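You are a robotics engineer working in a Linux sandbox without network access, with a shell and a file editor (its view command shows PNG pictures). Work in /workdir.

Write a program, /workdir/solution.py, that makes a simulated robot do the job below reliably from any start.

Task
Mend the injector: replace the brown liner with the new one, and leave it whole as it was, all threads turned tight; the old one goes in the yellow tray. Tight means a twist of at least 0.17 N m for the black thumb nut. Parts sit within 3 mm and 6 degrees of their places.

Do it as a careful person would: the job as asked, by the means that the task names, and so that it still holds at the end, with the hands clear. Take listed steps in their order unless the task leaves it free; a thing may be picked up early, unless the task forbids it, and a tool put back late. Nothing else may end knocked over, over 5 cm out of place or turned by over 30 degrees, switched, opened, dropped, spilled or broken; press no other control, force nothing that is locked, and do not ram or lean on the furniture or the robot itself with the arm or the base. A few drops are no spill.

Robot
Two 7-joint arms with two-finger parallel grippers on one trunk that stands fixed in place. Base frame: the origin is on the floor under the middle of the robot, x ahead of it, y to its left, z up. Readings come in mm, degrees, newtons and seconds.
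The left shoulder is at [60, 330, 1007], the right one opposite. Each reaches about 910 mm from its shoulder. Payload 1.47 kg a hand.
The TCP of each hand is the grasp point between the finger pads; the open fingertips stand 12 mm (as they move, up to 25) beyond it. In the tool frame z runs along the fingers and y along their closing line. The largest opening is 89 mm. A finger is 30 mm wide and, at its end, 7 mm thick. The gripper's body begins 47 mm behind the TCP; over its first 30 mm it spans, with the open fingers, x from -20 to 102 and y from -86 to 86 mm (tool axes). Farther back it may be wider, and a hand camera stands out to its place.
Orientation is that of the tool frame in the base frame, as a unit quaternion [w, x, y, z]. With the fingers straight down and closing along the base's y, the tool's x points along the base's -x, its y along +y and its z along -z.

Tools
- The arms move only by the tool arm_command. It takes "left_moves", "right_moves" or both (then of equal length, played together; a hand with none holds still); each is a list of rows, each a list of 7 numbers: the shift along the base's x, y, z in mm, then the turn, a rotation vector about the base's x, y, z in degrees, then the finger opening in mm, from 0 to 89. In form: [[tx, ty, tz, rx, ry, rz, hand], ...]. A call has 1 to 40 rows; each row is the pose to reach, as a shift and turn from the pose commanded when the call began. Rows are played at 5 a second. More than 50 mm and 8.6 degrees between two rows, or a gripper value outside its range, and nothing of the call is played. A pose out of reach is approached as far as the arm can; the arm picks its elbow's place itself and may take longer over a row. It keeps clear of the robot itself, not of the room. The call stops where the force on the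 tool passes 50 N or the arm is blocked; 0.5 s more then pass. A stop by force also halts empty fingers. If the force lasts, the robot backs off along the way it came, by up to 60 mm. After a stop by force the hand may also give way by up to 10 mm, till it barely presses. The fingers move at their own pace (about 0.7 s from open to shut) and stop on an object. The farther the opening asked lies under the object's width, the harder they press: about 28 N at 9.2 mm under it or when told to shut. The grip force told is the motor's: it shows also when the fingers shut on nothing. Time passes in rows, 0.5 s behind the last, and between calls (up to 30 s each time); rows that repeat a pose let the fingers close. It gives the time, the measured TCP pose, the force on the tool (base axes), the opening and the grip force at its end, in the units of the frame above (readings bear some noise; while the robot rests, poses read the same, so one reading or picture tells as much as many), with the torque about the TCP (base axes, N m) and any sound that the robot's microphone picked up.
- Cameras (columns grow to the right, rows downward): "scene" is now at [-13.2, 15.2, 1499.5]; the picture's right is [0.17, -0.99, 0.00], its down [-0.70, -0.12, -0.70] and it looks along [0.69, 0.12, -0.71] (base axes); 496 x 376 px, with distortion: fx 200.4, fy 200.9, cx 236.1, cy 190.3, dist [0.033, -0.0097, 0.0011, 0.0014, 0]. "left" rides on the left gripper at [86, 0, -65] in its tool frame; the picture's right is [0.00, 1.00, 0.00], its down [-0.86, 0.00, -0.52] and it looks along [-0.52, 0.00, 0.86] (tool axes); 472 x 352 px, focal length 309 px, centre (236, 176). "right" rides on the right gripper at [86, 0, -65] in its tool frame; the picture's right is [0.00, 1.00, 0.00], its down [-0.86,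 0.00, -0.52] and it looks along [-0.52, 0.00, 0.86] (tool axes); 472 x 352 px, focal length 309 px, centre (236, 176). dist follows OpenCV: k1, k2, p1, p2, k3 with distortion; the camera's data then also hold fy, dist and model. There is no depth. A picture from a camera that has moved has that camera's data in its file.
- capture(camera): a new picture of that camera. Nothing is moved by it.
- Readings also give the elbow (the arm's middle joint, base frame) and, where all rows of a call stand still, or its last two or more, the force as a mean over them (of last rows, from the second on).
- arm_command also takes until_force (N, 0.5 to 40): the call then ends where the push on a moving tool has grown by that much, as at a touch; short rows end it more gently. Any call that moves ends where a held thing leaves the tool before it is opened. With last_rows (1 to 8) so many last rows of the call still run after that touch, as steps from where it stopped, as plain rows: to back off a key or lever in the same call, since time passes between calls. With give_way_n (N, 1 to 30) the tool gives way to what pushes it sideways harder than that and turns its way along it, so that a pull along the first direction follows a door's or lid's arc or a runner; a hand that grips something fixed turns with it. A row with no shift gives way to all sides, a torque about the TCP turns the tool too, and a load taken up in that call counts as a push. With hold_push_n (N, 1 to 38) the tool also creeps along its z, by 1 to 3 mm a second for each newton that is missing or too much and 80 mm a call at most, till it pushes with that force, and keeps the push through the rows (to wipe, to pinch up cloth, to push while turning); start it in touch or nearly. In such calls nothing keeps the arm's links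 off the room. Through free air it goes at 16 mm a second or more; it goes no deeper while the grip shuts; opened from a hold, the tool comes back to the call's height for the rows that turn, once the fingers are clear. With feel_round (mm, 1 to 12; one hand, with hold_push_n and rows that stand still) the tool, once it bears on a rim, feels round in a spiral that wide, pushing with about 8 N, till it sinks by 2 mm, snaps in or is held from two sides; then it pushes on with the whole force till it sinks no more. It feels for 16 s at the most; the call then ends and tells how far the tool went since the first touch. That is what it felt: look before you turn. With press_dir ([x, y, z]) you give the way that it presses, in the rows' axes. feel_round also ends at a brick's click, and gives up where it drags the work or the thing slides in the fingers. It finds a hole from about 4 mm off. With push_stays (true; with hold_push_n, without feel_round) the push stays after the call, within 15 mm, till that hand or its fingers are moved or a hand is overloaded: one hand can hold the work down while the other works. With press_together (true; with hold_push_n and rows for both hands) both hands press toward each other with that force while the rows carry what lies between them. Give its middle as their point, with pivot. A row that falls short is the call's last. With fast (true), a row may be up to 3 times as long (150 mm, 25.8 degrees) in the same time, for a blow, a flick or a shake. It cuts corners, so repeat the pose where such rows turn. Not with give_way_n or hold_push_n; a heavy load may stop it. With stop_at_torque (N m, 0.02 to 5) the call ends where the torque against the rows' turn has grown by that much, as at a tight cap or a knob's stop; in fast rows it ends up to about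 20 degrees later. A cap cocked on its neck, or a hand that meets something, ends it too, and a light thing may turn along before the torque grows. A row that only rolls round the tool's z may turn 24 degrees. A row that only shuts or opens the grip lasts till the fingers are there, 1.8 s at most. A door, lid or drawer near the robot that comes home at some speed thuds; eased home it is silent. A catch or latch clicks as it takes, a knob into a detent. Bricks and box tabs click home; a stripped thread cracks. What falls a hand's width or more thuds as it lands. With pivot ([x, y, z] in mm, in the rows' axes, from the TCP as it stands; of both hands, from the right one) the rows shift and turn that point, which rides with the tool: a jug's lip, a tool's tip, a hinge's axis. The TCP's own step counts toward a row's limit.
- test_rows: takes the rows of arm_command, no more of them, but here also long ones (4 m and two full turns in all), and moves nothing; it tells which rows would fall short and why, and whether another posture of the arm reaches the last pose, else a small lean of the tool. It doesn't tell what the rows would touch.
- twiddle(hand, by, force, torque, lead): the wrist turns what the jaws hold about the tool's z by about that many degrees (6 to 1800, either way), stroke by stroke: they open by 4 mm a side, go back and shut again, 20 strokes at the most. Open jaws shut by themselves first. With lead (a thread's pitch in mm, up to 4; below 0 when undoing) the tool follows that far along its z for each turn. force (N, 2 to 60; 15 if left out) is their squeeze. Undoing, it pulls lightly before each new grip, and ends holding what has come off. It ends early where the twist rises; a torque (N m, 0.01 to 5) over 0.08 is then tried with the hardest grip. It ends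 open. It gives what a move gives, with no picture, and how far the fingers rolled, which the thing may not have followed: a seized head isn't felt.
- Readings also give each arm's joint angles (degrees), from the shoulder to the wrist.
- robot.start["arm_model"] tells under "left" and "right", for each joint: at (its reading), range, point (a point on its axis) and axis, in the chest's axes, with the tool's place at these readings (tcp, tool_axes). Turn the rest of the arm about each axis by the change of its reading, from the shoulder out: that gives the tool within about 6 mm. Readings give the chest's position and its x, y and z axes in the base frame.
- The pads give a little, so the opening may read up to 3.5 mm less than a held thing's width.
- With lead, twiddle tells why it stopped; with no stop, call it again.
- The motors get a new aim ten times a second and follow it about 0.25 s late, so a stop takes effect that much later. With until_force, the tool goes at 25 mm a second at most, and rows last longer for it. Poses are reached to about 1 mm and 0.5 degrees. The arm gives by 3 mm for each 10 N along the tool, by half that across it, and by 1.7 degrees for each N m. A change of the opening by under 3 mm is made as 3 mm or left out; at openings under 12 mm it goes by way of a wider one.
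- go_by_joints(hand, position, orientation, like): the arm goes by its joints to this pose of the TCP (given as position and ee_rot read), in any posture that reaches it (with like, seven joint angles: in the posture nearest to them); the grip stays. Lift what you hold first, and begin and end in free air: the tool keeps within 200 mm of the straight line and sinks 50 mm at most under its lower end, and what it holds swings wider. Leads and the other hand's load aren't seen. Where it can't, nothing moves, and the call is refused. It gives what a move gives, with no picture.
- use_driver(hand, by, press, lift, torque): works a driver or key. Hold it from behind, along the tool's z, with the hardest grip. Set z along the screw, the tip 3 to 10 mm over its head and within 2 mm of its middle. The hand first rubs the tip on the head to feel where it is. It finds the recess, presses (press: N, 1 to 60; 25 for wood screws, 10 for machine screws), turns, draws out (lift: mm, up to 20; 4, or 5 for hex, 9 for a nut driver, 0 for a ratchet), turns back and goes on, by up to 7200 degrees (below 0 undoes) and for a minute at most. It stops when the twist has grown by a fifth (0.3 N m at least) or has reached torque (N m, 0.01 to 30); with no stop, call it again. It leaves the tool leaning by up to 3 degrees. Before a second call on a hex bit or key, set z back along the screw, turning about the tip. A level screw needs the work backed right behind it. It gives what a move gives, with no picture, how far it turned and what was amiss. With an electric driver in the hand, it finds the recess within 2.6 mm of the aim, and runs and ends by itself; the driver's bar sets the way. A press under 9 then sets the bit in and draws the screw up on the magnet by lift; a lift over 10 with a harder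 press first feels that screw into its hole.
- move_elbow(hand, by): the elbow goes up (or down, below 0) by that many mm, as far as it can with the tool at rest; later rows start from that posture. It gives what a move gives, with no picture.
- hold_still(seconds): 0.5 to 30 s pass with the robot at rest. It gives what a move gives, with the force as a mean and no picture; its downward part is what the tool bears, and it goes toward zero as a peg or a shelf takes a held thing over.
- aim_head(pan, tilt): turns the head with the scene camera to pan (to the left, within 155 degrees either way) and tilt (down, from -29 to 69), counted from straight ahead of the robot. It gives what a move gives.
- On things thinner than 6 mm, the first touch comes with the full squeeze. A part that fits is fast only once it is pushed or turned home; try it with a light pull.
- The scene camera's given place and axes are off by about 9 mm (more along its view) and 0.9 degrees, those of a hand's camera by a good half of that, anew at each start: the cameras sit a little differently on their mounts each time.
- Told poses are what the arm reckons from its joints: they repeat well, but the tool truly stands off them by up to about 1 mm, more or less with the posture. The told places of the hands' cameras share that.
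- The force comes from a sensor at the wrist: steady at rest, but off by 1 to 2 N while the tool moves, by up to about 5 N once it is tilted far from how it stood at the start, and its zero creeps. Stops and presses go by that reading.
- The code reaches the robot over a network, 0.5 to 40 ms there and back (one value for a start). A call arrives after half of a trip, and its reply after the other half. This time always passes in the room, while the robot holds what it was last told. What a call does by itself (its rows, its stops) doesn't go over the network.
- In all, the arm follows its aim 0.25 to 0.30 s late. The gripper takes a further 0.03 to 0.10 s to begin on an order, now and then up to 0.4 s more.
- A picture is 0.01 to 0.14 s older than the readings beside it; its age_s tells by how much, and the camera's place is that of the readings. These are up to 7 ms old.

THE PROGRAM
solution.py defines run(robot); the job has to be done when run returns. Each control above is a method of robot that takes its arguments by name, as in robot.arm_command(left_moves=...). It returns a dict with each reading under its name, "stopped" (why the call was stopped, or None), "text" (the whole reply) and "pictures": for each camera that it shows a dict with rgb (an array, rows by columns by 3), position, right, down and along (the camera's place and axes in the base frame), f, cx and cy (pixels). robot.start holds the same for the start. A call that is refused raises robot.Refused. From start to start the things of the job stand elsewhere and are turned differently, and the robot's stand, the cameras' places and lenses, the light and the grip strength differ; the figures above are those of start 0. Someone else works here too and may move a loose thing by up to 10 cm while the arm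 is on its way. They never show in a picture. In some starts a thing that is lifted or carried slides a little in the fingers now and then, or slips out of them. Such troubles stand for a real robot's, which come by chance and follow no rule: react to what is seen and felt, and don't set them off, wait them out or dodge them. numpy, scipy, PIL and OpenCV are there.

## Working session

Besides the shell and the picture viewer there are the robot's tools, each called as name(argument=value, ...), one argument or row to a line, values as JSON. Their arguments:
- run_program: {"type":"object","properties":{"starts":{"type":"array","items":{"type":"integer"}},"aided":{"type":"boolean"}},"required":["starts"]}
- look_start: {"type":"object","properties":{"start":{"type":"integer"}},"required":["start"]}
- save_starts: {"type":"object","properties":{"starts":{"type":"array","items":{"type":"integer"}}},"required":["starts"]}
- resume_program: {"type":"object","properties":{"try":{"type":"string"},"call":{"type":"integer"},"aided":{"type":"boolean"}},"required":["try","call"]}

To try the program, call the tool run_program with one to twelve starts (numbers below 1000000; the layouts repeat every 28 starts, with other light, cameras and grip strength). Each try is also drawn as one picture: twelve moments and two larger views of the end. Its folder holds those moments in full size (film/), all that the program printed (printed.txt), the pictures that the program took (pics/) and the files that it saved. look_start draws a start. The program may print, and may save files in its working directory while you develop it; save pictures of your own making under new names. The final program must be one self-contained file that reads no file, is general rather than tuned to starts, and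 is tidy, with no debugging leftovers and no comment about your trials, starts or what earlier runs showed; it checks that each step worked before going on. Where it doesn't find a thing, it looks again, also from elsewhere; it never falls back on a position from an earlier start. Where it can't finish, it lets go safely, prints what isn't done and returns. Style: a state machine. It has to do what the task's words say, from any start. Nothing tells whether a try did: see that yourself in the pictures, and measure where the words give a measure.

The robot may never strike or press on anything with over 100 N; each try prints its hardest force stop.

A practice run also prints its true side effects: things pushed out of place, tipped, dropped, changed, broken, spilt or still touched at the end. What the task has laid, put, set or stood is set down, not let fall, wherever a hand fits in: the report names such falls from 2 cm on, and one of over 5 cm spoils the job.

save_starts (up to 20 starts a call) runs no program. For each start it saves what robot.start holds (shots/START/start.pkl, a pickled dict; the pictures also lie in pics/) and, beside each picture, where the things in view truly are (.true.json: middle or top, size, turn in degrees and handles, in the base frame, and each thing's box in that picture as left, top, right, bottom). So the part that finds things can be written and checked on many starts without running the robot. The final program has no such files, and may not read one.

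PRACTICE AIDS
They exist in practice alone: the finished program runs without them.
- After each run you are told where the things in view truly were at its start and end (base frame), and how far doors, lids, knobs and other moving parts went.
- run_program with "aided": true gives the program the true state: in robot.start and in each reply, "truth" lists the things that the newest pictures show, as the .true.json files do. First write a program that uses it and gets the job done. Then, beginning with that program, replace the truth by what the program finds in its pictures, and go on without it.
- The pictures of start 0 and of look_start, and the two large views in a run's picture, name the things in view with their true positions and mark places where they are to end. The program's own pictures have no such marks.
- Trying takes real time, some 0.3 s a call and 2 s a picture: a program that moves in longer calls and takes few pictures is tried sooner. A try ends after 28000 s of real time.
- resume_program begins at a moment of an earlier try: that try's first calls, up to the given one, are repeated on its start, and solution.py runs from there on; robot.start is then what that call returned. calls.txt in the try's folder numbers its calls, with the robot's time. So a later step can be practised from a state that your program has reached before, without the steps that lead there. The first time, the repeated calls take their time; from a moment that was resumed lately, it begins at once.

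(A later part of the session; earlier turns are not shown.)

```bash
cd /workdir/dev; cat p4_find.py p5_hand.py
```

```text
# ---------------------------------------------------------------- finding things by colour

def colour_maps(picture):
    """For each colour, how much each pixel looks like it (0 to 1), judged against the bench's white."""
    rgb = cv2.GaussianBlur(picture.rgb, (0, 0), 0.6)
    flat = rgb[::3, ::3].reshape(-1, 3)
    level = flat.mean(1)
    white = np.median(flat[(level >= np.percentile(level, 70)) & (level <= np.percentile(level, 92))], 0)
    red, green, blue = np.moveaxis(rgb / white, 2, 0)
    light = (red + green + blue) / 3
    spread = np.maximum(np.maximum(red, green), blue) - np.minimum(np.minimum(red, green), blue)

    def ramp(value, low, high):
        return np.clip((value - low) / (high - low), 0, 1).astype(np.float32)

    cool = (np.minimum(green, blue) - red) / (light + 0.1)
    warm, ruddy = ((red - other) / (light + 0.1) for other in (blue, green))
    pale = ramp(cv2.GaussianBlur((blue - green) / (light + 0.1), (0, 0), 0.8), 0.008, 0.022) * ramp(light, 1.0, 0.9)
    smooth = cv2.medianBlur(light.astype(np.float32), 5)
    even = smooth / cv2.dilate(smooth, np.ones((15, 15), np.uint8)).clip(0.1)
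    return {'teal': ramp(cool, 0.04, 0.12) * ramp(light, 0.65, 0.5) * ramp(np.abs(green - blue), 0.14, 0.08),
            'yellow': ramp((np.minimum(red, green) - blue) / (light + 0.1), 0.3, 0.5),
            'green': cv2.morphologyEx(ramp((green - np.maximum(red, blue)) / (light + 0.1), 0.1, 0.22), cv2.MORPH_CLOSE, np.ones((13, 13))),
            'blue': ramp((blue - red) / (light + 0.1), 0.08, 0.3) * ramp(blue - green, 0.0, 0.05),
            'brown': ramp(warm, 0.06, 0.13) * ramp(warm, 0.74, 0.62) * ramp(ruddy, 0.03, 0.08) * ramp(red, 0.72, 0.6),
            'black': ramp(light, 0.48, 0.36) * ramp(spread / (light + 0.1), 0.2, 0.12),
            'grey': np.maximum(pale, ramp(light, 0.52, 0.42)) * ramp(spread / (light + 0.1), 0.2, 0.14),
            'bench': ramp(light, 0.6, 0.72) * ramp(spread, 0.18, 0.12),
            'even': ramp(even, 0.82, 0.88)}


class View:
    """A picture's colours, and how much of it the fingers and the known things cover."""

    def __init__(self, picture, scene):
        self.picture, self.maps = picture, colour_maps(picture)
        rows, columns = picture.rgb.shape[:2]
        pixels = np.stack(np.meshgrid(np.arange(0.5, columns, 2), np.arange(0.5, rows, 2)), -1)
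        scene = list(scene) + picture.fingers
        shown, depth = (values.reshape(pixels.shape[:2]) for values in cast(picture, pixels.reshape(-1, 2), scene))
        self.names = np.array([prism.colour for prism, _ in scene] + ['unknown'])[shown]
        self.depth = depth.astype(np.float32)
        self.free = {}

    def read(self, colour, points):
        """How much each of rows by columns of points looks like a colour, and whether the picture tells."""
        local = apply(inverse(self.picture.pose), points)
        pixels = self.picture.pixels(local).astype(np.float32)
        if colour not in self.free:
            self.free[colour] = cv2.erode(self.depth * ~np.isin(self.names, [colour, 'finger']), np.ones((3, 3), np.uint8))
        free = cv2.remap(self.free[colour], pixels / 2 - 0.25, None, cv2.INTER_NEAREST)
        return cv2.remap(self.maps[colour], pixels, None, cv2.INTER_LINEAR), (local[..., 2] > 20) & (local[..., 2] < free + 3)


class Plan:
    """The colours of several pictures, laid over the part of the bench that the hand can work on."""
    CELL = 2.0
    XS, YS = np.arange(330, 900, CELL), np.arange(-480, 680, CELL)
    GRID = np.stack([*np.meshgrid(XS, YS, indexing='ij'), np.zeros((len(XS), len(YS)))], -1)

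    def __init__(self, pictures, scene=()):
        self.scene = list(scene)
        self.views = [View(picture, scene) for picture in pictures]

    @classmethod
    def cells(cls, points):
        """The grid's indices of points."""
        return tuple(np.clip(np.round((points[..., axis] - values[0]) / cls.CELL).astype(int), 0, len(values) - 1)
                     for axis, values in enumerate((cls.XS, cls.YS)))

    def presence(self, colour, points, strict=0.0, untold=0.0):
        """How much points look like a colour: the pictures' mean or, the stricter, the least of them."""
        values, told = (np.array(stack) for stack in zip(*(view.read(colour, points) for view in self.views)))
        mean = (values * told).sum(0) / np.maximum(told.sum(0), 1)
        least = np.where(told, values, 1).min(0)
        return np.where(told.any(0), mean + strict * (least - mean), untold).astype(np.float32)

    def layer(self, colour, height):
        return self.presence(colour, self.GRID + height * UP)

    def find_slab(self, colour, long, wide, height):
        """The best match of a coloured rectangle with bench round it: its score and its pose on the bench."""
        inner = self.layer(colour, BENCH + height)
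        outer = self.layer('bench', BENCH + height) - inner
        span = np.arange(-60, 61) * self.CELL
        dx, dy = np.meshgrid(span, span, indexing='ij')
        best = (-1.0, None)
        for yaw in np.arange(0, 180, 4.0):
            c, s, _ = heading(yaw)
            gap = np.maximum(np.abs(dx * c + dy * s) - long / 2, np.abs(dy * c - dx * s) - wide / 2)
            bands = [((gap > low) & (gap < high)).astype(np.float32) for low, high in ((-24, -1), (1, 12))]
            score = sum(cv2.filter2D(image, -1, band / band.sum(), borderType=cv2.BORDER_CONSTANT)
                        for image, band in zip((1.4 * inner, 0.6 * outer), bands)) / 2
            cell = np.unravel_index(score.argmax(), score.shape)
            if score[cell] > best[0]:
                best = (float(score[cell]), shift(*at(self.GRID[cell], BENCH)) @ turn(z=yaw))
        return best

    def find_rod(self, colour, low, high):
        """The best match of a thin upright rod between two heights: its score and its pose on the bench."""
        stack = [self.layer(colour, BENCH + height) for height in np.linspace(low, high, 6)]
        thin = [image - cv2.morphologyEx(image, cv2.MORPH_OPEN, np.ones((11, 11), np.uint8)) for image in stack]
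        score = cv2.GaussianBlur(0.5 * (np.mean(thin, 0) + np.min(thin, 0)), (0, 0), 0.8)
        cell = np.unravel_index(score.argmax(), score.shape)
        return float(score[cell]), shift(*at(self.GRID[cell], BENCH))

    def room(self, place):
        """For each cell of the bench round a place: how far it is from anything, and from the bench's edge."""
        bare = (self.layer('bench', BENCH) > 0.5) & (self.layer('even', BENCH) > 0.62)
        bare = cv2.morphologyEx(cv2.medianBlur(bare.astype(np.uint8), 3), cv2.MORPH_OPEN, np.ones((9, 9), np.uint8))
        labels = cv2.connectedComponents(bare, connectivity=4)[1]
        near = np.linalg.norm(self.GRID - at(place, 0), axis=2) < 130
        bare = (labels == np.bincount(labels[near & (bare > 0)]).argmax()).astype(np.uint8)
        bench = cv2.fillConvexPoly(bare.copy(), cv2.convexHull(cv2.findNonZero(bare)), 1)
        return [cv2.distanceTransform(np.pad(mask, 1), cv2.DIST_L2, 5)[1:-1, 1:-1] * self.CELL for mask in (bare, bench)]

    def find_specks(self, colour, width, liking):
        """Places of small things of a colour that lie on the bench or on the known things, the likeliest first.
        The liking tells for each cell what is added to its score."""
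        ground = self.GRID + BENCH * UP
        for prism, pose in self.scene:
            if tilt_of(pose) < 5 and prism.colour != 'steel':
                local = apply(inverse(pose), ground)
                over = prism.distance(local * [1, 1, 0] + prism.high * UP) < 1e-6
                ground[over, 2] = np.maximum(ground[over, 2], pose[2, 3] + prism.high)
        heights = np.array([3.0, 9.0, 16.0, 24.0, 32.0, 42.0, 54.0])
        scores = []
        for height in heights:
            image = self.presence(colour, ground + height * UP, 0.5)
            image -= cv2.morphologyEx(image, cv2.MORPH_OPEN, np.ones((21, 21), np.uint8))
            scores.append(cv2.GaussianBlur(image, (0, 0), width / self.CELL / 4) - 0.002 * height)
        levels, score = np.argmax(scores, 0), np.max(scores, 0)
        score = np.where(score > 0.25, score + liking, -np.inf)
        while np.isfinite(score.max()):
            cell = np.unravel_index(score.argmax(), score.shape)
            dbg('speck', ground[cell] + heights[levels[cell]] * UP, score[cell] - liking[cell], liking[cell])
            yield ground[cell] + heights[levels[cell]] * UP
            score[np.linalg.norm(self.GRID - self.GRID[cell], axis=2) < 45] = -np.inf

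    def find_poses(self, shape, colour, spot, tilt):
        """The two best poses in which a shape, resting on something, fills what the pictures show round a spot. The
        spot lies on the shape's part of the given colour. The shape has the given tilt or, with None, any."""
        random = np.random.default_rng(0)
        solids = [prism for prism in shape if prism.low < prism.high]
        marked, corners = [prism for prism in solids if prism.colour == colour][-1], corners_of(solids)
        cloud = random.uniform(corners.min(0) - 4, corners.max(0) + 4, (20000, 3))
        gaps = np.array([prism.distance(cloud) for prism in solids])
        gap, names = gaps.min(0), np.array([prism.colour for prism in solids])[gaps.argmin(0)]
        beside = (np.min([prism.distance(cloud * [1, 1, 0] + prism.middle * UP) for prism in solids], 0) > 1.5) | (names == colour)
        probes = [(name, weight / len(set(names)), cloud[(names == name) & chosen][:70]) for name in sorted(set(names))
                  for weight, chosen in ((1.0, (gap > -2) & (gap < -0.5)), (-0.7, (gap > 1.5) & (gap < 4) & beside))]
        probes.append((colour, 0.3, at(marked.middle, 0) + np.outer([marked.low + 2, marked.high - 2], UP)))
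        near = [item for item in self.scene if distance_to([item], spot) < 90] + placed(WORKTOP, shift(z=BENCH))

        def score(turns, places):
            def lay(points):
                return np.einsum('nij,mj->nmi', turns.as_matrix(), points - marked.middle) + places[:, None]
            fill = sum(weight * self.presence(name, lay(points), 0.5, 0.4).mean(1) for name, weight, points in probes)
            return fill - 0.03 * np.abs(distance_to(near, lay(corners[::2])).min(1))

        count, freedom = (3000, np.ones(3)) if tilt is None else (300, UP)
        turns = Rotation.from_rotvec(random.normal(size=(count, 3)) * 3 * freedom) * Rotation.from_euler('x', tilt or 0, degrees=True)
        along = random.uniform(-0.4, 0.4, count) * (marked.high - marked.low)
        places = spot + random.normal(size=(count, 3)) * 3 + turns.apply(np.outer(along, UP))
        scores = score(turns, places)
        for scale, count in zip(np.geomspace(1.2, 0.08, 90), np.geomspace(min(count, 600), 40, 90).astype(int)):
            best = np.argsort(-scores)[:count]
            turns, places, scores = turns[best], places[best], scores[best]
            steps = random.normal(size=(count, 7)) * scale * random.random((count, 3)).repeat([3, 3, 1], 1)
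            new_turns = Rotation.from_rotvec(0.5 * steps[:, :3] * freedom) * turns
            new_places = places + 7 * steps[:, 3:6] + turns.apply(np.outer(steps[:, 6] * (marked.high - marked.low) / 2, UP))
            new_scores = score(new_turns, new_places)
            better = (new_scores > scores)[:, None]
            turns = Rotation.from_quat(np.where(better, new_turns.as_quat(), turns.as_quat()))
            places, scores = np.where(better, new_places, places), np.maximum(new_scores, scores)
        poses = [shift(*places[k]) @ turn(*turns[k].as_rotvec(degrees=True)) @ shift(*-marked.middle) for k in np.argsort(-scores)]
        return poses[:1] + [pose for pose in poses if abs(pose[:3, 2] @ poses[0][:3, 2]) < 0.9][:1]


# ---------------------------------------------------------------- the hand

class Trouble(Exception):
    """A step didn't work."""


class Slipped(Trouble):
    """The held thing has left the fingers."""


class Hopeless(Trouble):
    """The job can't be finished."""


def stance(position, yaw, pitch=0.0):
    """The tool's pose. At yaw 0 its camera looks along x; a pitch above 0 swings the fingers that way."""
    return shift(*position) @ turn(z=yaw) @ turn(y=180 - pitch)


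class Hand:
    """One arm with its gripper and camera. Its yaw is counted on through the range of the last joint."""
    STRETCH, WRIST_BACK, WRIST_ASIDE = 641.0, 247.0, 76.0

    def __init__(self, robot, side):
        self.robot, self.side = robot, side
        self.sense = 1 if side == 'left' else -1
        self.shoulder = np.add(robot.start['chest position'], robot.start['arm_model'][side]['point'][0])
        self.reply = robot.start
        self.opening = 89.0
        self.holding = False
        self.mount = inverse(self.pose) @ Picture(robot.start['pictures'][side]).told

    def reading(self, name):
        return np.array(self.reply[f'{self.side}_{name}'], float)

    @property
    def position(self):
        return self.reading('position')

    @property
    def width(self):
        return float(self.reading('width'))

    @property
    def pose(self):
        pose = shift(*self.position)
        pose[:3, :3] = Rotation.from_quat(np.roll(self.reading('ee_rot'), -1)).as_matrix()
        return pose

    @property
    def yaw(self):
        expected = self.mid_yaw(self.position) + self.sense * self.reading('joint angles')[6]
        return expected + wrap(bearing(self.pose[:3, 1]) - 90 - expected)

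    @property
    def pitch(self):
        fingers = self.pose[:3, 2]
        return float(np.degrees(np.arctan2(fingers @ heading(self.yaw), -fingers[2])))

    @property
    def twist(self):
        return float(self.reading('ft_torque')[2])

    @property
    def contorted(self):
        joints = self.reading('joint angles')
        return abs(joints[2]) > 60 or abs(joints[4]) > 60 or joints[5] < 15

    def mid_yaw(self, position):
        """The yaw at which the last joint stands in the middle of its range."""
        return bearing(position - self.shoulder) + 180 * self.sense

    def easy_yaw(self, position, yaw):
        """Of a yaw and its opposite, the one that suits the last joint."""
        liked = self.mid_yaw(position) - 45 * self.sense
        return liked + wrap(yaw - liked, 180)

    def slack(self, pose):
        """By how much the arm could stretch beyond this pose."""
        fingers = pose[:3, 2]
        arm = pose[:3, 3] - self.WRIST_BACK * fingers - self.shoulder
        aside = arm - (arm @ fingers) * fingers
        return self.STRETCH - length(arm - self.WRIST_ASIDE * aside / length(aside))

    def within_reach(self, position, spare=12.0, yaw=0.0, pitch=0.0):
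        """The nearest place that the hand reaches."""
        position = np.array(position, float)
        while self.slack(stance(position, yaw, pitch)) < spare:
            position = position - heading(bearing(position - self.shoulder))
        return position

    def play(self, rows, **options):
        """Plays rows of shift and turn with the present opening. Tells whether they ran to their end."""
        rows = [[float(value) for value in (*row, self.opening)] for row in rows]
        self.reply = self.robot.arm_command(**{self.side + '_moves': rows}, **options)
        if self.holding and (self.width < self.opening + 2 or 'left the tool' in (self.reply['stopped'] or '')):
            self.holding = False
            raise Slipped('it slipped out of the fingers')
        return not self.reply['stopped']

    def path(self, start, goal, step):
        """Poses on the straight way between two stances, drawn in where the arm wouldn't reach."""
        spare = min(8.0, *(self.slack(stance(end[:3], *end[3:])) - 0.1 for end in (start, goal)))
        spots = np.array([np.r_[self.within_reach(spot[:3], spare, *spot[3:]), spot[3:]] for spot in np.linspace(start, goal, 100)])
        gaps = np.diff(spots, axis=0)
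        effort = np.r_[0, np.cumsum(np.maximum(np.linalg.norm(gaps[:, :3], axis=1) / step, np.linalg.norm(gaps[:, 3:], axis=1) / 8))]
        marks = np.linspace(0, effort[-1], int(effort[-1]) + 2)[1:]
        return np.stack([np.interp(marks, effort, column) for column in spots.T], 1)

    def rows_to(self, spots):
        back = inverse(self.pose)
        return [[*(spot[:3] - self.position), *rotvec(stance(spot[:3], *spot[3:]) @ back)] for spot in spots]

    def can_reach(self, position, yaw, pitch, height):
        """Asks whether the arm can go over to a place at the given height, and down to it."""
        now, over = (np.r_[self.within_reach(at(spot, height), 3, *angles), angles]
                     for spot, angles in ((self.position, (self.yaw, self.pitch)), (position, (yaw, pitch))))
        spots = self.path(now, over, 35.0)
        rows = self.rows_to([*spots[::len(spots) // 30 + 1], over, np.r_[position, yaw, pitch]])
        reply = self.robot.test_rows(**{self.side + '_moves': [[*map(float, row), self.opening] for row in rows]})
        dbg('test', position, yaw - self.mid_yaw(position), pitch, reply['text'][:300])
        return 'every row is in reach' in reply['text']

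    def go(self, position=None, yaw=None, pitch=0.0, step=35.0, within=1.5):
        """Goes to a pose through free air and makes sure that it got there."""
        goal = np.r_[self.position if position is None else position, self.yaw if yaw is None else yaw, pitch]
        for attempt in range(8):
            now = np.r_[self.position, self.yaw, self.pitch]
            off, askew = length((goal - now)[:3]), length((goal - now)[3:])
            if off < (within if attempt < 3 else 1.5) and askew < (0.7 if attempt < 3 else 1.5):
                return
            spots = self.path(now, goal, step)
            rows = self.rows_to(spots[:21])
            if not self.play(rows + rows[-1:] * (len(spots) <= 21)):
                raise Trouble('the hand was stopped on its way')
            if 'out of reach' in self.reply['text'] and length(self.position - goal[:3]) > off - 2 > 0:
                break
        raise Trouble('a pose is out of reach')

    def slide(self, way, step=10.0, **options):
        """Shifts the hand without turning it. Tells whether it went all the way."""
        way = np.asarray(way, float)
        count = int(np.clip(np.ceil(length(way) / step), 1, 39))
        rows = [[*(way * k / count), 0, 0, 0] for k in range(1, count + 1)]
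        return self.play(rows + rows[-1:], **options)

    def touch(self, way, force=2.0, step=1.5):
        """Shifts the hand till it meets something. Tells whether it did."""
        return not self.slide(way, step, until_force=force)

    def roll(self, degrees, step=22.5, opening=None, rise=0.0, **options):
        """Turns the upright hand about its own axis, after setting its fingers and its height or else coming to
        rest. Tells whether it went all the way."""
        count = int(np.ceil(abs(degrees) / step)) or 1
        rows = [[0, 0, rise, 0, 0, degrees * k / count] for k in range(1, count + 1)]
        if opening is not None:
            self.opening, self.holding = opening, False
            return self.play([[0] * 6, [0] * 6, [0, 0, rise, 0, 0, 0]] + rows, **options)
        return self.play(rows + rows[-1:] * 2, **options)

    def move_to(self, position, force=3.0, step=1.2):
        """Goes toward a place through what may be in the way. Tells by how much it fell short."""
        for attempt in range(4):
            before = self.position
            if not self.touch(position - before, force, step):
                return 0.0
            if attempt and length(self.position - before) < 1.0:
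                break
        return length(position - self.position)

    def open_to(self, opening):
        if opening != self.opening:
            self.opening, self.holding = opening, False
            self.play([[0] * 6] * 2)

    def grip(self, width):
        """Shuts the fingers on a thing of this width."""
        self.opening = max(0.0, width - 10)
        self.play([[0] * 6] * 3)
        self.check_grip(width)

    def check_grip(self, width):
        if abs(self.width - width + 0.4) > 2.0:
            raise Trouble(f'the fingers shut to {self.width:.1f} mm instead of {width:.1f}')
        self.holding = True

    def unwind(self, position, yaw):
        """Goes by the joints to a pose with the fingers down, in the plain posture with the elbow up."""
        like = [-self.sense * bearing(position - self.shoulder), 20, 0, 90, 0, 70, self.sense * (yaw - self.mid_yaw(position))]
        orientation = np.roll(Rotation.from_matrix(stance(position, yaw)[:3, :3]).as_quat(), 1)
        self.reply = self.robot.go_by_joints(hand=self.side, position=[float(value) for value in position],
                                             orientation=orientation.tolist(), like=[float(value) for value in like])

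    def look(self):
        picture = Picture(self.robot.capture(camera=self.side)['pictures'][self.side])
        picture.tool = self.pose
        picture.pose = picture.tool @ self.mount
        picture.fingers = placed(finger_shape(self.width, 1.5), picture.tool)
        return picture
```

```bash
cd /workdir/dev; cat p6_world.py p7_plan.py
```

```text
# ---------------------------------------------------------------- what is where

THREAD_LENGTH = 5.0
HOVER, LOOKOUT = BENCH + 152.0, BENCH + 240.0


class Part:
    """A loose part. Its place is 'injector', 'holder', 'bench' (standing), 'astray', 'hand', 'tray' or 'lost'.
    Its pose is in the tool's frame while it is held, else in the base frame."""

    def __init__(self, name, shape, width, span, floor, seat, rim, rests):
        marked = shape[2 if shape is HEAD else -1]
        self.name, self.shape, self.colour = name, shape, marked.colour
        self.core = np.outer(np.linspace(marked.low + 2, marked.high - 2, 12), UP)      # its axis where it has that colour
        self.width = width      # its diameter where it is gripped
        self.span = span        # the stretch of its axis where it is gripped
        self.floor = floor      # how far over its foot the fingertips stay
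        self.seat = seat        # its pose in the injector's frame
        self.rim = rim          # the height in that frame at which it stands when it misses its hole or pin
        self.opening = width + (9.5 if shape is NUT else 14)
        self.reversible = len(shape) == 1
        self.middle = (corners_of(shape).min(0) + corners_of(shape).max(0)) / 2
        self.rests = rests      # the tilts at which it rests, each with how far from it it may be let go
        self.least_share = 0.35 if shape is HEAD else 0.5       # of its outline that shows where it is
        self.place, self.pose = 'injector', None
        self.thread = 'on' if shape is NUT else None      # then 'off', 'snug' and 'tight'
        self.lean = 0.0         # the hand's pitch for putting it down
        self.square = True      # whether it sits in the fingers well enough to be fitted
        self.misses = []        # the hand's yaws and pitches that have been tried since it was last lifted

    def turned_over(self, pose):
        return pose @ shift(z=self.shape[0].high) @ turn(x=180)


class World:
    """What the robot knows about the things on the bench."""

    def __init__(self, hand):
        self.hand = hand
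        self.nuts = [Part(f'the {name} thumb nut', NUT, 24.4, (6.5, 20), 5.0, shift(x, 0, 86), STUD_TOP, {0: 10, 49: 6, 90: 12, 180: 0})
                     for name, x in (('first', STUD_X), ('second', -STUD_X))]
        self.head = Part('the head', HEAD, 22.0, (10, 35), 12.0, shift(z=FLANGE_TOP), STUD_TOP, {0: 42, 101: 0, 180: 0})
        self.ring = Part('the seal ring', RING, 15.7, (0, 8.6), 1.8, shift(z=FLANGE_TOP), 16 + LINER_LENGTH, {0: 40, 90: 0})
        self.old, self.new = (Part(name, shape, 6.35, (52, LINER_LENGTH), 63.0, shift(z=16), FLANGE_TOP, {0: 1, 90: 0})
                              for name, shape in (('the brown liner', OLD_LINER), ('the new liner', NEW_LINER)))
        self.new.place = 'holder'
        self.parts = [*self.nuts, self.head, self.ring, self.old, self.new]
        self.injector = self.holder = self.tray = None
        self.room = self.margin = None
        self.back = np.inf      # where the clutter at the back of the bench begins

    def first(self, *places):
        return next((part for part in self.parts if part.place in places), None)

    def seat_of(self, part):
        return part.seat @ shift(z=THREAD_LENGTH if part.thread == 'off' else 0.0)

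    def pose_of(self, part):
        if part.place == 'injector':
            return self.injector @ self.seat_of(part)
        return self.hand.pose @ part.pose if part.place == 'hand' else part.pose

    def gap_under(self, part):
        """How far a part is over its seat."""
        return self.pose_of(part)[2, 3] - BENCH - self.seat_of(part)[2, 3]

    def lose(self, part):
        part.pose, part.place = self.pose_of(part), 'lost'

    def set_holder(self, pose):
        self.holder, self.new.pose, self.new.place = pose, pose @ shift(z=HOLDER_FLOOR), 'holder'

    def set_bench(self, plan):
        self.room, self.margin = plan.room(self.injector[:3, 3])
        bare = self.room[:, np.abs(Plan.YS - self.injector[1, 3]) < 300] > 0
        self.back = float(np.percentile((bare * Plan.XS[:, None]).max(0)[bare.any(0)], 10))

    def assembly(self):
        """The shape of the injector with the parts that are on it."""
        shape = list(BODY)
        for part in self.parts:
            if part.place == 'injector':
                shape += moved(part.shape, *self.seat_of(part)[[0, 2], 3])
        return shape

    def scene(self, *without):
        """All known prisms with their poses, but for those of the given parts and shapes."""
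        things = [(BODY, self.injector), (HOLDER, self.holder), (TRAY, self.tray)]
        things = [(shape, pose) for shape, pose in things if not any(shape is thing for thing in without)]
        things += [(part.shape, self.pose_of(part)) for part in self.parts if part not in without and part.place not in ('lost', 'tray')]
        return [item for shape, pose in things if pose is not None for item in placed(shape, pose)]

    def cruising_height(self, pitch):
        """The height at which the hand and its load pass over everything, on the way to this pitch."""
        held = self.first('hand')
        top = max(apply(pose, prism.corners())[:, 2].max() for prism, pose in self.scene(held))
        points = corners_of(finger_shape(20))
        if held:
            points = np.vstack([points, apply(held.pose, corners_of(held.shape))])
        hang = max(-apply(stance([0, 0, 0], 0, angle), points)[:, 2].min() for angle in np.linspace(self.hand.pitch, pitch, 6))
        return max(HOVER, top + 14 + hang)

    def sight(self, name, shape, start, others, pictures):
        """The pose of a thing that stands on the bench about where it stood."""
        items = [(picture, shape, others, lambda n, picture=picture: (picture.pose, start @ shift(*n[:2]) @ turn(z=n[2])))
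                 for picture in pictures]
        numbers, marks = fit_edges(items, [8, 8, 6], (8, 5, 3, 2, 2))
        share, count = pooled(marks)
        dbg(name, numbers, share, count)
        if share < 0.6 or count < 40:
            raise Trouble(f"{name} isn't where it was")
        return start @ shift(*numbers[:2]) @ turn(z=numbers[2])

    def sight_injector(self, *pictures):
        others = self.scene(BODY, *(part for part in self.parts if part.place == 'injector'))
        self.injector = self.sight('the injector', self.assembly(), self.injector, others, pictures)

    def sight_tray(self, *pictures):
        self.tray = self.sight('the tray', TRAY, self.tray, self.scene(TRAY), pictures)

    def sight_part(self, part, pictures, start, sigmas, radii=(10, 6, 4, 3, 2), frame=None):
        """Fits a part's outline to pictures, shifting and turning it in the given frame or its own. Gives its pose,
        and the share of its outline that was seen."""
        frame = start if frame is None else frame
        others = self.scene(part)

        def pose(numbers):
            return frame @ nudge(numbers) @ inverse(frame) @ start

        items = [(picture, part.shape, others, lambda n, picture=picture: (picture.pose, pose(n))) for picture in pictures]
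        numbers, marks = fit_edges(items, np.maximum(sigmas, 1e-3), radii, spacing=1.5)
        share, count = pooled(marks)
        dbg(part.name, part.place, numbers, share, count)
        return pose(numbers), share * (count >= 6)

    def is_seated(self, part, pictures):
        """Whether pictures show a part in its place on the injector."""
        seat = self.injector @ self.seat_of(part)
        pose, share = self.sight_part(part, pictures, seat, [0.5, 0.5, 4, 0, 0, 0], (6, 4, 3, 2))
        return share > part.least_share and apart(pose[:3, 3], seat[:3, 3]) < 2 and -7 < pose[2, 3] - seat[2, 3] < (7 if part.thread == 'on' else 3)

    def find_again(self, pictures):
        """Notes where pictures show the injector, the tray and the holder, which may have been moved."""
        plan = Plan(pictures)
        for name, sight, (score, pose) in (('injector', self.sight_injector, plan.find_slab('teal', 150, 120, PLATE_TOP)),
                                           ('tray', self.sight_tray, plan.find_slab('yellow', 130, 110, 18))):
            known = getattr(self, name)
            dbg('again', name, score, pose[:3, 3] - known[:3, 3], wrap(yaw_of(pose) - yaw_of(known), 180))
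            if score > 0.55:
                setattr(self, name, shift(*pose[:3, 3]) @ turn(z=yaw_of(known) + wrap(yaw_of(pose) - yaw_of(known), 180)))
                try:
                    sight(*pictures)
                except Trouble:
                    setattr(self, name, known)
        score, pose = plan.find_rod('blue', 40, 78)
        dbg('again', 'rod', score, pose[:3, 3])
        if self.new.place in ('holder', 'lost') and score > 0.45 and apart(pose[:3, 3], self.injector[:3, 3]) > 80:
            self.set_holder(pose)

    def lies_in_tray(self, part, pictures):
        """Whether pictures show most of a liner on the tray's floor."""
        floor = apply(self.tray, np.stack(np.meshgrid(np.arange(-60, 61), np.arange(-50, 51), TRAY_FLOOR + 3), -1)[:, :, 0])
        area = Plan(pictures, placed(TRAY, self.tray)).presence(part.colour, floor, 0.5).sum()
        dbg('area', area)
        return area > 0.3 * part.width * LINER_LENGTH

    def identify(self, part, pictures, spot):
        """Finds how a part lies near a spot: at one of the tilts at which it rests, or leaning on something. Tells
        whether it is there."""
        plan = Plan(pictures, self.scene(part))
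        liking = -np.linalg.norm(Plan.GRID - at(spot, 0), axis=2) / 100
        spot = next(plan.find_specks(part.colour, part.width, liking), spot)
        ground, fits = plan.scene + placed(WORKTOP, shift(z=BENCH)), []
        for tilt in (*part.rests, None):
            for pose in plan.find_poses(part.shape, part.colour, spot, tilt):
                frame, free = shift(*apply(pose, part.middle)), 6 * (tilt is None)
                for yaw in np.arange(0, 180, 12) if part is self.head and tilt in (0, 180) else [0]:
                    start = frame @ turn(z=yaw) @ inverse(frame) @ pose
                    fitted, share = self.sight_part(part, pictures, start, [3, 3, 2, free, free, 6], (6, 3, 2, 2), frame)
                    gap = distance_to(ground, apply(fitted, edges_of(part.shape))).min()
                    fill = plan.presence(part.colour, apply(fitted, part.core)[None], untold=0.5).mean()
                    dbg('fit', tilt, share, gap, fill)
                    fits.append((share - 0.01 * free - 0.04 * max(abs(gap) - 1.5, 0) - max(0.5 - fill, 0), fitted))
        merit, pose = max(fits, key=lambda fit: fit[0])
        if merit < part.least_share:
            return False
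        if part.reversible and pose[2, 2] < 0:
            pose = part.turned_over(pose)
        if pose[:3, 0] @ part.pose[:3, 0] < 0:
            pose = pose @ turn(z=180)
        part.pose, part.place = pose, 'astray'
        return True


# ---------------------------------------------------------------- where to grip and where to put down

LEAST_PITCH, MOST_PITCH, TRAY_PITCH, ROLL_RANGE = -60.0, 30.0, -45.0, 150.0
DROP = 13.0     # how far over its resting place a small part may be let go, where the fingers can't get lower


class Obstacles:
    """What the hand has to keep clear of while it deals with a part."""

    def __init__(self, world, part, also=()):
        self.back, self.scene = world.back, [*world.scene(part), *also]
        self.points = np.vstack([apply(pose, edges_of([prism])) for prism, pose in self.scene])
        self.gripper = gripper_shape(part.opening)
        self.gripper_points = edges_of(self.gripper, 10.0)

    def distance(self, points):
        behind = self.back + 0.5 * (points[:, 2] - BENCH) - points[:, 0]
        return float(min(behind.min(), distance_to(self.scene, points).min()))

    def clearance(self, tool):
        return min(self.distance(apply(tool, self.gripper_points)), distance_to(placed(self.gripper, tool), self.points).min())


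class Planner:
    """Chooses the hand's poses. A choice is (merit, position, yaw, pitch, ...)."""

    def __init__(self, hand, world):
        self.hand, self.world = hand, world

    def yaws(self, spot, first, spacing):
        """Yaws that the last joint allows at a spot."""
        middle = self.hand.mid_yaw(spot)
        offsets = wrap(first - middle + np.arange(0, 360, spacing))
        return middle + offsets[np.abs(offsets) < ROLL_RANGE]

    def possible(self, choices, obstacles):
        """The choices that the arm reaches and at which the hand comes down clear of everything, the best first."""
        rated, choices = [], sorted(choices, key=lambda choice: choice[0])
        while choices or rated:
            if choices and (not rated or choices[-1][0] + 35 > rated[-1][0]):
                merit, position, yaw, pitch, *rest = choices.pop()
                slack = self.hand.slack(stance(position + 35 * UP, yaw, pitch))
                if slack > 3 and obstacles.clearance(stance(position, yaw, pitch)) > 0.2:
                    clear = min(obstacles.clearance(stance(position + rise * UP, yaw, pitch)) for rise in (12, 35, 60))
                    if clear > 0.2:
                        rated.append((merit + 0.5 * min(slack, 25) + 1.5 * min(clear, 15), position, yaw, pitch, *rest))
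                        rated.sort(key=lambda choice: choice[0])
                continue
            _, position, yaw, pitch, *rest = rated.pop()
            if not pitch or self.hand.can_reach(position, yaw, pitch, self.world.cruising_height(pitch)):
                dbg('choice', position, yaw, pitch, *rest)
                yield (position, yaw, pitch, *rest)

    def grasp(self, part, pose, plain, must_gain=False):
        """How to grip a plainly standing part with an upright hand, or another so as to turn it upright or nearer to it
        or, failing that, to carry it as it is: the position, yaw and pitch, the pitch for putting it down, and whether
        it then stands."""
        choices = []
        for pose in [pose, part.turned_over(pose)] if part.reversible and not plain else [pose]:
            spot, axis = pose[:3, 3], pose[:3, 2]
            level = 15 < tilt_of(pose) < 165
            for yaw in self.yaws(spot, bearing(axis), 180) if level else self.yaws(spot, yaw_of(pose), 15 if plain else 30):
                slant = float(np.degrees(np.arctan2(axis @ heading(yaw), axis[2])))
                for pitch, lean, merit in self.swings(part, slant, plain, must_gain):
                    stands = abs(slant - lean + pitch) < 15
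                    merit += self.liking(part, pose, yaw) - 0.03 * abs(yaw - self.hand.yaw)
                    merit -= sum(40 for tried in part.misses if length(np.subtract(tried, (yaw, pitch))) < 20)
                    for hold, position in self.finger_places(part, pose, yaw, pitch, lean, stands):
                        choices.append((merit + hold, position, yaw, pitch, lean, stands))
        plate = placed(HEAD[:1], pose) if part is self.world.head and not plain else ()
        return next(self.possible(choices, Obstacles(self.world, part, plate)), None)

    def swings(self, part, slant, plain, must_gain):
        """Pitches for gripping and for putting down a part whose axis slants so, and their merit."""
        leaning = (-15.0, -30.0, -45.0, LEAST_PITCH, 15.0, MOST_PITCH) if not plain else () if must_gain else (-20.0, -40.0, MOST_PITCH)
        for pitch in (0.0, *leaning):
            if part is self.world.old:
                yield pitch, TRAY_PITCH, -0.6 * abs(wrap(slant + pitch - TRAY_PITCH - 90, 180)) - 0.2 * abs(pitch)
                continue
            aims = [(wrap(slant - side * tilt), leeway, 160 - tilt) for tilt, leeway in part.rests.items()
                    for side in ((1, -1) if tilt else (1,)) if not tilt or tilt < abs(slant) - 20]
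            for swing, leeway, merit in aims + [(0.0, 0, 0)] * (not must_gain):
                lean = round(float(np.clip(pitch + swing, LEAST_PITCH, MOST_PITCH)), 1)
                missing = abs(pitch + swing - lean)
                if missing < leeway + 0.1:
                    yield pitch, lean, merit - 0.6 * missing - 0.12 * (abs(pitch) + abs(lean)) - 25 * bool(pitch)

    def liking(self, part, pose, yaw):
        """The camera is to look along the injector's bar, and the head is to go back the way round that it was."""
        injector = self.world.injector
        if part is self.world.head or part is self.world.ring and part.place == 'injector':
            along = abs(wrap(yaw - yaw_of(pose), 180)) < 5
            fitting = wrap(yaw - yaw_of(pose) + yaw_of(injector) - self.hand.mid_yaw(injector[:3, 3]))
            return 25.0 * along + 50.0 * (tilt_of(pose) < 15 and abs(fitting) < ROLL_RANGE - 10)
        return 0.0

    def finger_places(self, part, pose, yaw, pitch, lean, stands):
        """Positions of the TCP at which the pads cover much of the part's axis, and their merit. The fingers' corners
        stay over what the part rests on, now and when it is put down."""
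        across, _, along = stance([0, 0, 0], yaw, pitch)[:3, :3].T
        down = (stance([0, 0, 0], yaw, pitch) @ inverse(stance([0, 0, 0], yaw, lean)))[:3, :3] @ -UP
        axis = apply(pose, np.outer(np.arange(part.span[0] + 0.5, part.span[1]), UP))
        aside, ahead = (values.ravel() for values in np.meshgrid(np.arange(-20, 20.1, 1.0), np.arange(-4, 22, 0.5)))
        tips = axis.mean(0) + np.outer(aside, across) + np.outer(ahead, along)
        corners = tips[:, None] + np.outer([15, -15], across)
        offsets = axis - axis.mean(0)
        inside = np.minimum(15 - np.abs(offsets @ across - aside[:, None]), ahead[:, None] - offsets @ along)
        covered = np.clip(inside / 4, 0, 1).sum(1)
        body = apply(pose, corners_of(part.shape))
        drop = np.maximum((corners @ down).max(1) - (body @ down).max() + (part.floor if stands else 1.0), 0)
        allowed = (covered >= 3) & ((drop <= DROP) | (part is self.world.old))
        if part is self.world.head or part.place == 'injector':
            allowed &= apply(inverse(pose), corners)[..., 2].min(1) >= part.floor - 0.01
        if part is self.world.head and part.place == 'astray':
            way = np.array([rise * UP - back * along for rise in (0, 8, 16, 24) for back in (0, 8, 16, 24, 32)])
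            edges = apply(inverse(pose), corners[allowed][:, :, None] + way)
            allowed[allowed] = HEAD[0].distance(edges * [0, 1, 1]).min((1, 2), initial=np.inf) > 2
        merit = 2 * np.minimum(covered, 8) + 0.3 * covered - 0.8 * drop * (part is not self.world.old) - 0.15 * np.abs(aside)
        ground = body[:, 2].min() + min(1.8, part.width / 12)
        for height in (ground, BENCH + PLATE_TOP + 1) if part.place == 'astray' and ground < BENCH + PLATE_TOP else (ground,):
            rating = np.where(allowed & (corners[..., 2].min(1) >= height - 0.01), merit, -np.inf)
            if np.isfinite(rating.max()):
                yield float(rating.max()), tips[rating.argmax()] - fingertip(part.width) * along

    def rest(self, part, yaw, pitch, height):
        """For the TCP over the origin: its height when the held part or a finger touches a level at the given height,
        and the part's corners then."""
        tool = stance([0, 0, 0], yaw, pitch)
        body = apply(tool @ part.pose, corners_of(part.shape))
        rise = height - min(body[:, 2].min(), apply(tool, corners_of(finger_shape(part.width)))[:, 2].min())
        return rise, body + rise * UP

    def parking(self, part):
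        """The position, yaw and pitch for setting the held part down on bare bench, well away from its edges. A part
        that doesn't sit squarely in the fingers is put where the hand can get a better grip on it."""
        hand, world, obstacles = self.hand, self.world, Obstacles(self.world, part)
        tilt = tilt_of(stance([0, 0, 0], 0, part.lean) @ part.pose)
        stands = (min(tilt, 180 - tilt) if part.reversible else tilt) < part.rests[0] + 4
        spacing = 5 if stands else 16
        cells = Plan.GRID[::spacing, ::spacing].reshape(-1, 3)
        reach = np.linalg.norm(cells - at(hand.shoulder, 0), axis=1)
        cells, reach = (values[(world.room[Plan.cells(cells)] > 32) & (reach < 690)] for values in (cells, reach))
        cost = np.linalg.norm(cells - at(world.injector[:3, 3], 0), axis=1) + np.maximum(reach - 600, 0) * 0.6
        cost += np.maximum(130 - world.margin[Plan.cells(cells)], 0) * 1.5
        for cell in cells[np.argsort(cost)]:
            choices = []
            for yaw in self.yaws(cell, hand.mid_yaw(cell), 22.5):
                rise, body = self.rest(part, yaw, part.lean, BENCH)
                position = at(cell - body.mean(0), rise)
                body = np.linspace(body, body.mean(0), 4).reshape(-1, 3) + at(position, 0)
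                if world.room[Plan.cells(body)].min() > 16 and obstacles.distance(body) > 32:
                    choices.append((-0.03 * abs(yaw - hand.yaw) - 0.05 * abs(yaw - hand.mid_yaw(cell)), position, yaw, part.lean))
            for choice in self.possible(choices, obstacles):
                pose = stance(*choice) @ part.pose
                pose = upright(pose) if stands else shift(z=BENCH - apply(pose, corners_of(part.shape))[:, 2].min()) @ pose
                if part.square or self.grasp(part, pose, stands, True):
                    return choice
        raise Trouble('there is no free place on the bench')

    def discarding(self, part):
        """The position, yaw and pitch for laying the held liner in the tray, as nearly level as may be."""
        middle, choices = self.world.tray[:3, 3], []
        for pitch in (TRAY_PITCH, -30.0, -15.0, 0.0):
            for yaw in self.hand.mid_yaw(middle) + np.arange(-60, 61, 15):
                rise, body = self.rest(part, yaw, pitch, BENCH + TRAY_FLOOR + 1)
                position = at(middle - 0.7 * body.mean(0), rise)
                choices.append((BENCH - body[:, 2].mean() - 0.02 * abs(yaw - self.hand.mid_yaw(middle)), position, yaw, pitch))
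        return next(self.possible(choices, Obstacles(self.world, part)), None)

    def fitting_yaw(self, part):
        """The yaw for fitting the held part: with the camera along the bar if the hand is upright."""
        hand, world = self.hand, self.world
        seat = world.injector @ world.seat_of(part)
        if part is world.head:
            first = yaw_of(seat) - yaw_of(stance([0, 0, 0], 0) @ part.pose)
            return self.yaws(seat[:3, 3], first, 180)[0]
        if not part.lean:
            return hand.easy_yaw(seat[:3, 3], yaw_of(seat))
        choices, obstacles = [], Obstacles(world, part)
        for yaw in self.yaws(seat[:3, 3], yaw_of(seat), 15):
            position = seat[:3, 3] - (stance([0, 0, 0], yaw, part.lean) @ part.pose)[:3, 3]
            clear = obstacles.clearance(stance(position + (DROP + 10) * UP, yaw, part.lean))
            choices.append((2 * min(clear, 12), position + 65 * UP, yaw, part.lean))
        for _, yaw, _ in self.possible(choices, obstacles):
            return yaw
        raise Trouble(f'the hand has no way to fit {part.name}')
```

```bash
cd /workdir; ls runs | tail -50 | tr '\n' ' '; echo; for p in "the head" "the seal ring" "the new liner" "thumb nut"; do echo "== $p"; grep -h "$p hand" runs/017_*/log.txt runs/020_*/log.txt | sed 's/.*hand //' | tr '\n' ';' | cut -c1-2500; echo; done; cat dev/sum.sh; cat dev/t_all.sh; cat dev/t_all.py
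```

```text
017_start24 017_start5 017_start9 018_start1 018_start10 018_start12 018_start3 018_start4 018_start6 018_start7 018_start8 019_start100 019_start101 020_start29 020_start31 020_start32 020_start34 020_start35 020_start36 020_start38 020_start40 020_start41 020_start43 020_start46 020_start47 021_start35 022_start56 022_start58 022_start59 022_start61 022_start63 022_start65 022_start67 022_start69 022_start70 022_start75 022_start77 022_start81 023_start61 023_start63 023_start65 023_start70 023_start84 023_start86 023_start87 023_start90 023_start92 023_start94 023_start97 023_start99 
== the head
[-0.   0.2  0.6  0.  -0.   0.1] 0.65 77;[-0.2 -0.   0.3 -0.  -0.  -0. ] 0.62 61;[-0.1  0.   0.   0.   0.   0. ] 0.63 62;[-0.3 -0.1  0.3 -0.  -0.   0. ] 0.81 91;[-0.2 -0.1  0.2  0.  -0.  -0. ] 0.65 82;[ 0.1  0.2  1.   0.   0.  -0.2] 0.81 108;[ 0.2  0.1  0.3 -0.   0.   0.3] 0.59 74;[ 0.4 -0.1  0.4 -0.   0.   0.1] 0.65 72;[-0.2  0.1  0.9 -0.   0.  -0. ] 0.72 93;[ 0.   0.1  0.3  0.  -0.   0. ] 0.72 96;[-0.5 -0.   0.8 -0.  -0.  -0. ] 0.64 83;[-0.1 -0.   0.5  0.  -0.  -0.1] 0.84 105;[-0.4  0.1 -0.1  0.  -0.   0.1] 0.77 70;[-0.1 -0.   0.4 -0.  -0.  -0.1] 0.85 92;[-0.2  0.1  0.5 -0.  -0.  -0.1] 0.73 94;[-0.1  0.2  0.1 -0.   0.   0. ] 0.82 105;[-0.5  0.   0.7  0.   0.  -0.1] 0.69 73;[-0.5 -0.1  0.8  0.  -0.  -0.2] 0.81 83;[ 0.  -0.   0.5  0.  -0.   0. ] 0.61 79;[ 0.  -0.1  0.7 -0.   0.   0.1] 0.69 81;[-0.3  0.2  0.5  0.  -0.   0.1] 0.58 66;

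== the seal ring
[ 0.2 -0.   0.3  0.   0.   0. ] 1.0 12;[ 0.2 -0.1  0.2  0.   0.   0. ] 1.0 11;[ 0.3  0.   0.2 -0.   0.   0. ] 1.0 11;[ 0.2 -0.1  2.  -0.   0.   0. ] 1.0 11;[ 0.2  0.1  0.7  0.   0.  -0. ] 1.0 12;[ 0.2  0.1  0.4  0.   0.  -0. ] 1.0 13;[ 0.2 -0.2  0.8 -0.   0.  -0. ] 1.0 11;[ 0.2  0.2 -0.6  0.   0.   0. ] 1.0 12;[0.1 0.  0.2 0.  0.  0. ] 1.0 12;[ 0.2  0.1  0.8 -0.   0.   0. ] 1.0 10;[ 0.2 -0.  -0.1  0.   0.  -0. ] 1.0 12;[ 0.2  0.   0.3  0.   0.  -0. ] 1.0 11;[ 0.2 -0.   0.2  0.   0.   0. ] 1.0 12;[0.2 0.1 0.1 0.  0.  0. ] 1.0 11;[ 0.2  0.2 -0.2  0.   0.  -0. ] 1.0 12;[ 0.1 -0.   0.2 -0.   0.   0. ] 1.0 11;[ 0.2  0.   0.7 -0.   0.   0. ] 0.92 11;[ 0.1 -0.1  0.3 -0.   0.  -0. ] 1.0 12;[ 0.2 -0.   0.3  0.   0.   0. ] 1.0 10;[ 0.3  0.1  0.1  0.   0.  -0. ] 1.0 11;

== the new liner
[ 0.3 -0.1  0.2  0.  -0.  -0. ] 0.95 59;[ 0.1 -0.4 -1.2 -0.  -0.   0. ] 0.83 54;[-0.1 -0.1 -1.  -0.   0.  -0. ] 0.96 66;[ 0.2  0.2 -0.4  0.  -0.   0. ] 0.91 61;[ 0.1 -0.3 -0.1 -0.  -0.   0. ] 0.93 64;[ 0.3 -0.2 -0.5  0.  -0.   0. ] 0.98 62;[ 0.3  0.4  0.8  0.  -0.   0. ] 0.9 56;[ 0.2  0.  -0.9 -0.  -0.   0. ] 0.98 62;[ 0.1 -0.5  0.4 -0.  -0.   0. ] 0.96 66;[ 0.3 -0.  -0.3 -0.  -0.  -0. ] 0.92 56;[ 0.3  0.1  0.6  0.  -0.  -0. ] 1.0 58;[ 0.2  0.3 -0.3  0.  -0.  -0. ] 0.98 63;[ 0.3  0.1  1.2  0.  -0.   0. ] 0.87 52;[ 0.4  0.2  0.9  0.  -0.   0. ] 0.83 54;[ 0.5  0.3  0.8  0.  -0.   0. ] 0.86 57;[ 0.1 -0.  -0.3 -0.  -0.  -0. ] 1.0 64;[ 0.1  0.1 -1.1  0.  -0.   0. ] 1.0 62;[ 0.2 -0.   1.2 -0.  -0.   0. ] 0.89 55;[ 0.3 -0.3  1.3  0.  -0.   0. ] 0.76 51;[ 0.1 -0.  -0.1 -0.  -0.  -0. ] 1.0 65;[-0.   0.1 -0.3  0.   0.   0. ] 0.74 23;[ 0.3 -0.3  1.4 -0.  -0.  -0. ] 0.9 55;

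== thumb nut
[ 0.2  0.1 -0.1  0.  -0.   0. ] 1.0 33;[ 0.2  0.1  0.2  0.   0.  -0. ] 1.0 24;[ 0.2 -0.  -0.2 -0.   0.   0. ] 1.0 31;[ 0.1 -0.   0.1 -0.   0.   0. ] 1.0 22;[ 0.1 -0.1  0.  -0.  -0.  -0. ] 1.0 35;[ 0.  -0.   0.3 -0.  -0.   0. ] 1.0 19;[-0.5 -0.1  0.4  0.  -0.  -0. ] 1.0 34;[-0.1 -0.1  2.6  0.  -0.   0. ] 1.0 19;[0.7 0.2 0.7 0.  0.  0. ] 1.0 31;[-0.1  0.2  0.4  0.  -0.  -0. ] 1.0 18;[-0.4  0.1  0.4 -0.  -0.  -0. ] 1.0 30;[-0.2  0.   0.2 -0.  -0.  -0. ] 1.0 30;[-0.2  0.1  0.1 -0.  -0.  -0. ] 1.0 20;[-0.1 -0.2  0.8  0.  -0.   0. ] 1.0 35;[ 0.  -0.2  0.8  0.   0.   0. ] 1.0 22;[ 0.8  0.1  0.1 -0.   0.  -0. ] 1.0 33;[0.1 0.2 0.2 0.  0.  0. ] 0.95 19;[-0.1  0.   0.2 -0.  -0.  -0. ] 1.0 22;[-0.1  0.1  0.9 -0.  -0.   0. ] 1.0 22;[-0.1 -0.   0.1 -0.  -0.   0. ] 1.0 22;[ 0.2  0.   0.4 -0.  -0.  -0. ] 1.0 31;[ 0.2  0.   0.5 -0.  -0.   0. ] 1.0 21;[ 0.4 -0.   0.1  0.   0.   0. ] 1.0 32;[-0.1 -0.   0.3  0.  -0.   0. ] 1.0 21;[-0.2 -0.  -0.   0.  -0.  -0. ] 1.0 32;[-0.2  0.1  0.5 -0.  -0.   0. ] 1.0 22;[-0.4  0.   0.4 -0.  -0.   0. ] 1.0 30;[-0.2  0.   0.3  0.  -0.  -0. ] 1.0 22;[ 0.   0.1  0.3 -0.  -0.   0. ] 1.0 31;[-0.3  0.1  0.2  0.  -0.   0. ] 1.0 22;[-0.   0.3  0.2  0.  -0.  -0. ] 1.0 24;[ 0.1  0.3  0.5  0.  -0.   0. ] 1.0 20;[-0.4 -0.1  0.4  0.  -0.   0. ] 1.0 29;[-0.1 -0.1  0.2 -0.  -0.  -0. ] 1.0 23;[ 0.5  0.1  0.2  0.   0.  -0. ] 1.0 33;[ 0.   0.   0.3 -0.  -0.   0. ] 1.0 21;[-0.2 -0.1  0.4 -0.  -0.  -0. ] 1.0 24;[-0.2 -0.1  0.4 -0.  -0.   0. ] 1.0 20;[ 0.4 -0.2  0.4  0.   0.  -0. ] 1.0 31;[ 0.1 -0.1  0.4 -0.  -0.   0. ] 1.0 20;[ 0.   0.   0.5  0.  -0.  -0. ] 1.0 33;[-0.1  0.1  0.5  0.  -0.   0. ] 1.0 21;

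#!/bin/bash
# sum.sh RUN [starts] : drops, finds and troubles of each start
r=$1; shift
for d in $(if [ $# = 0 ]; then ls -d /workdir/runs/${r}_start*; else for s in $@; do echo /workdir/runs/${r}_start$s; done; fi); do echo "${d##*start}: $(grep 'found\|!!' $d/log.txt | sed 's/^\[\([0-9]*\) [0-9]*s v\([0-9]*\)\]/\1v\2/; s/the //g; s/it slipped out of fingers/slip/; s/!! //; s/found //; s/\.[0-9]*//g; s/  */ /g' | cut -c1-70 | tr '\n' '|')"; done
export OMP_NUM_THREADS=1; n=$(nproc); for j in $(seq 0 $((n-1))); do timeout 560 python3 t_all.py "$1" $j $n > /tmp/ta$j.txt 2>&1 & done; wait; cat /tmp/ta[0-9]*.txt | sort -k2 -n
exec(open('/workdir/dev/t_ep.py').read())
if sys.argv[1]=='make':
    eps=pickle.load(open('/workdir/tmp/eps.pkl','rb'))
    for ep in eps:
        c=np.array(ep['t']['centre'],float); ep['spot']=c+[0,0,12] if ep['k']==2 else c+(heading(ep['t']['yaw']+90)*28 if ep['k']>3 and ep['t']['tilt']==90 else 0)
    for pat in sys.argv[2:]: eps+=inspections(pat,range(6))
    pickle.dump(eps,open('/workdir/tmp/eps2.pkl','wb'))
    from collections import Counter; print(len(eps),sorted(Counter((e['k'],e['t']['tilt']) for e in eps).items()))
else:
    eps=pickle.load(open('/workdir/tmp/eps2.pkl','rb')); sel=[i for i,e in enumerate(eps) if eval(sys.argv[1],dict(k=e['k'],t=e['t']['tilt'],i=i,z=e['t']['centre'][2]))]
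    for i in sel[int(sys.argv[2])::int(sys.argv[3])]: check(i,eps[i])
```

```bash
cd /workdir; grep -H " hand \[" runs/018_*/log.txt runs/022_*/log.txt runs/023_*/log.txt | awk '{s=$(NF-1); if (s<0.62) print}' | sed 's/runs\///; s/\/log.txt//' | cut -c1-150 | head -50; cat dev/t_ep.py
```

```text
022_start63:[181 386s v29] the new liner hand [ 0.1  0.3 -0.4  0.  -0.  -0. ] 0.59 37
022_start77:[277 587s v51] the head hand [-0.   0.  -0.2  0.  -0.  -0.2] 0.59 62
023_start63:[183 384s v29] the new liner hand [ 0.   0.2 -0.   0.  -0.  -0. ] 0.6 38
023_start87:[344 705s v75] the head hand [ 0.1 -0.1  0.8  0.   0.  -0. ] 0.61 77
023_start90:[188 396s v29] the new liner hand [ 0.1  0.6 -0.8  0.  -0.  -0. ] 0.55 36
023_start97:[280 565s v45] the head hand [-0.2 -0.3 -3.3 -0.   0.   2.6] 0.28 30
__name__='x'
exec(open('/workdir/dev/t_drop.py').read())
def dbg(*a): pass
def inspections(pattern,ks=(2,)):
    """groups of four close pictures taken by inspect, with the truth of the lost part"""
    out=[]
    for run in sorted(glob.glob('/workdir/runs/'+pattern)):
        log=open(run+'/log.txt').read().split('\n'); seen=set()
        for a,b in zip(log,log[1:]):
            if ' speck ' in a and ' lost [' in b:
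                v=int(b.split('v')[1].split(']')[0]); fs=[f'{run}/v{k:03d}.pkl' for k in range(v-3,v+1)]
                kn=pickle.load(open(fs[-1],'rb'))['known']; k=kn['part']
                if k not in ks: continue
                spot=np.array([float(x) for x in a.split('speck [')[1].split(']')[0].split()])
                ts=[t for f in fs for t in load(f).truth if t['name']==NAMES[k]]
                if not ts: continue
                t=min(ts,key=lambda t:apart(t['centre'],spot))
                if apart(t['centre'],spot)>45 or tuple(t['centre']) in seen: continue
                seen.add(tuple(t['centre'])); out.append(dict(run=run,k=k,close=fs,known=kn,t=t,spot=spot))
    return out
def check(i,ep):
    w=world_of(ep); part=w.parts[ep['k']]; pics=[load(f) for f in ep['close']]; c=np.array(ep['t']['centre'],float)
    spot=ep.get('spot',c+[0,0,12]); fits=[]; sp=w.sight_part
    def rec(*a,**k):
        r=sp(*a,**k); fits.append(r); return r
    w.sight_part=rec; t0=time.time()
    ok=w.identify(part,pics,spot)
    err=lambda pose: length(apply(pose,part.middle)-c)
    tl=lambda pose: min(tilt_of(pose),180-tilt_of(pose)) if part.reversible else tilt_of(pose)
    good=ok and abs(tl(part.pose)-ep['t']['tilt'])<6 and err(part.pose)<2.5
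    print('  ' if good else 'XX',i,ep['run'].split('/')[-1],part.name[4:9],'z',c[2],'tilt',ep['t']['tilt'],'->',('t%.0f e%.1f'%(tl(part.pose),err(part.pose)) if ok else None),'|',' '.join('(t%.0f e%.0f %.2f)'%(tl(p),err(p),sh) for p,sh in sorted(fits,key=lambda f:-f[1])[:3]),'%.0fs'%(time.time()-t0),flush=True)
```

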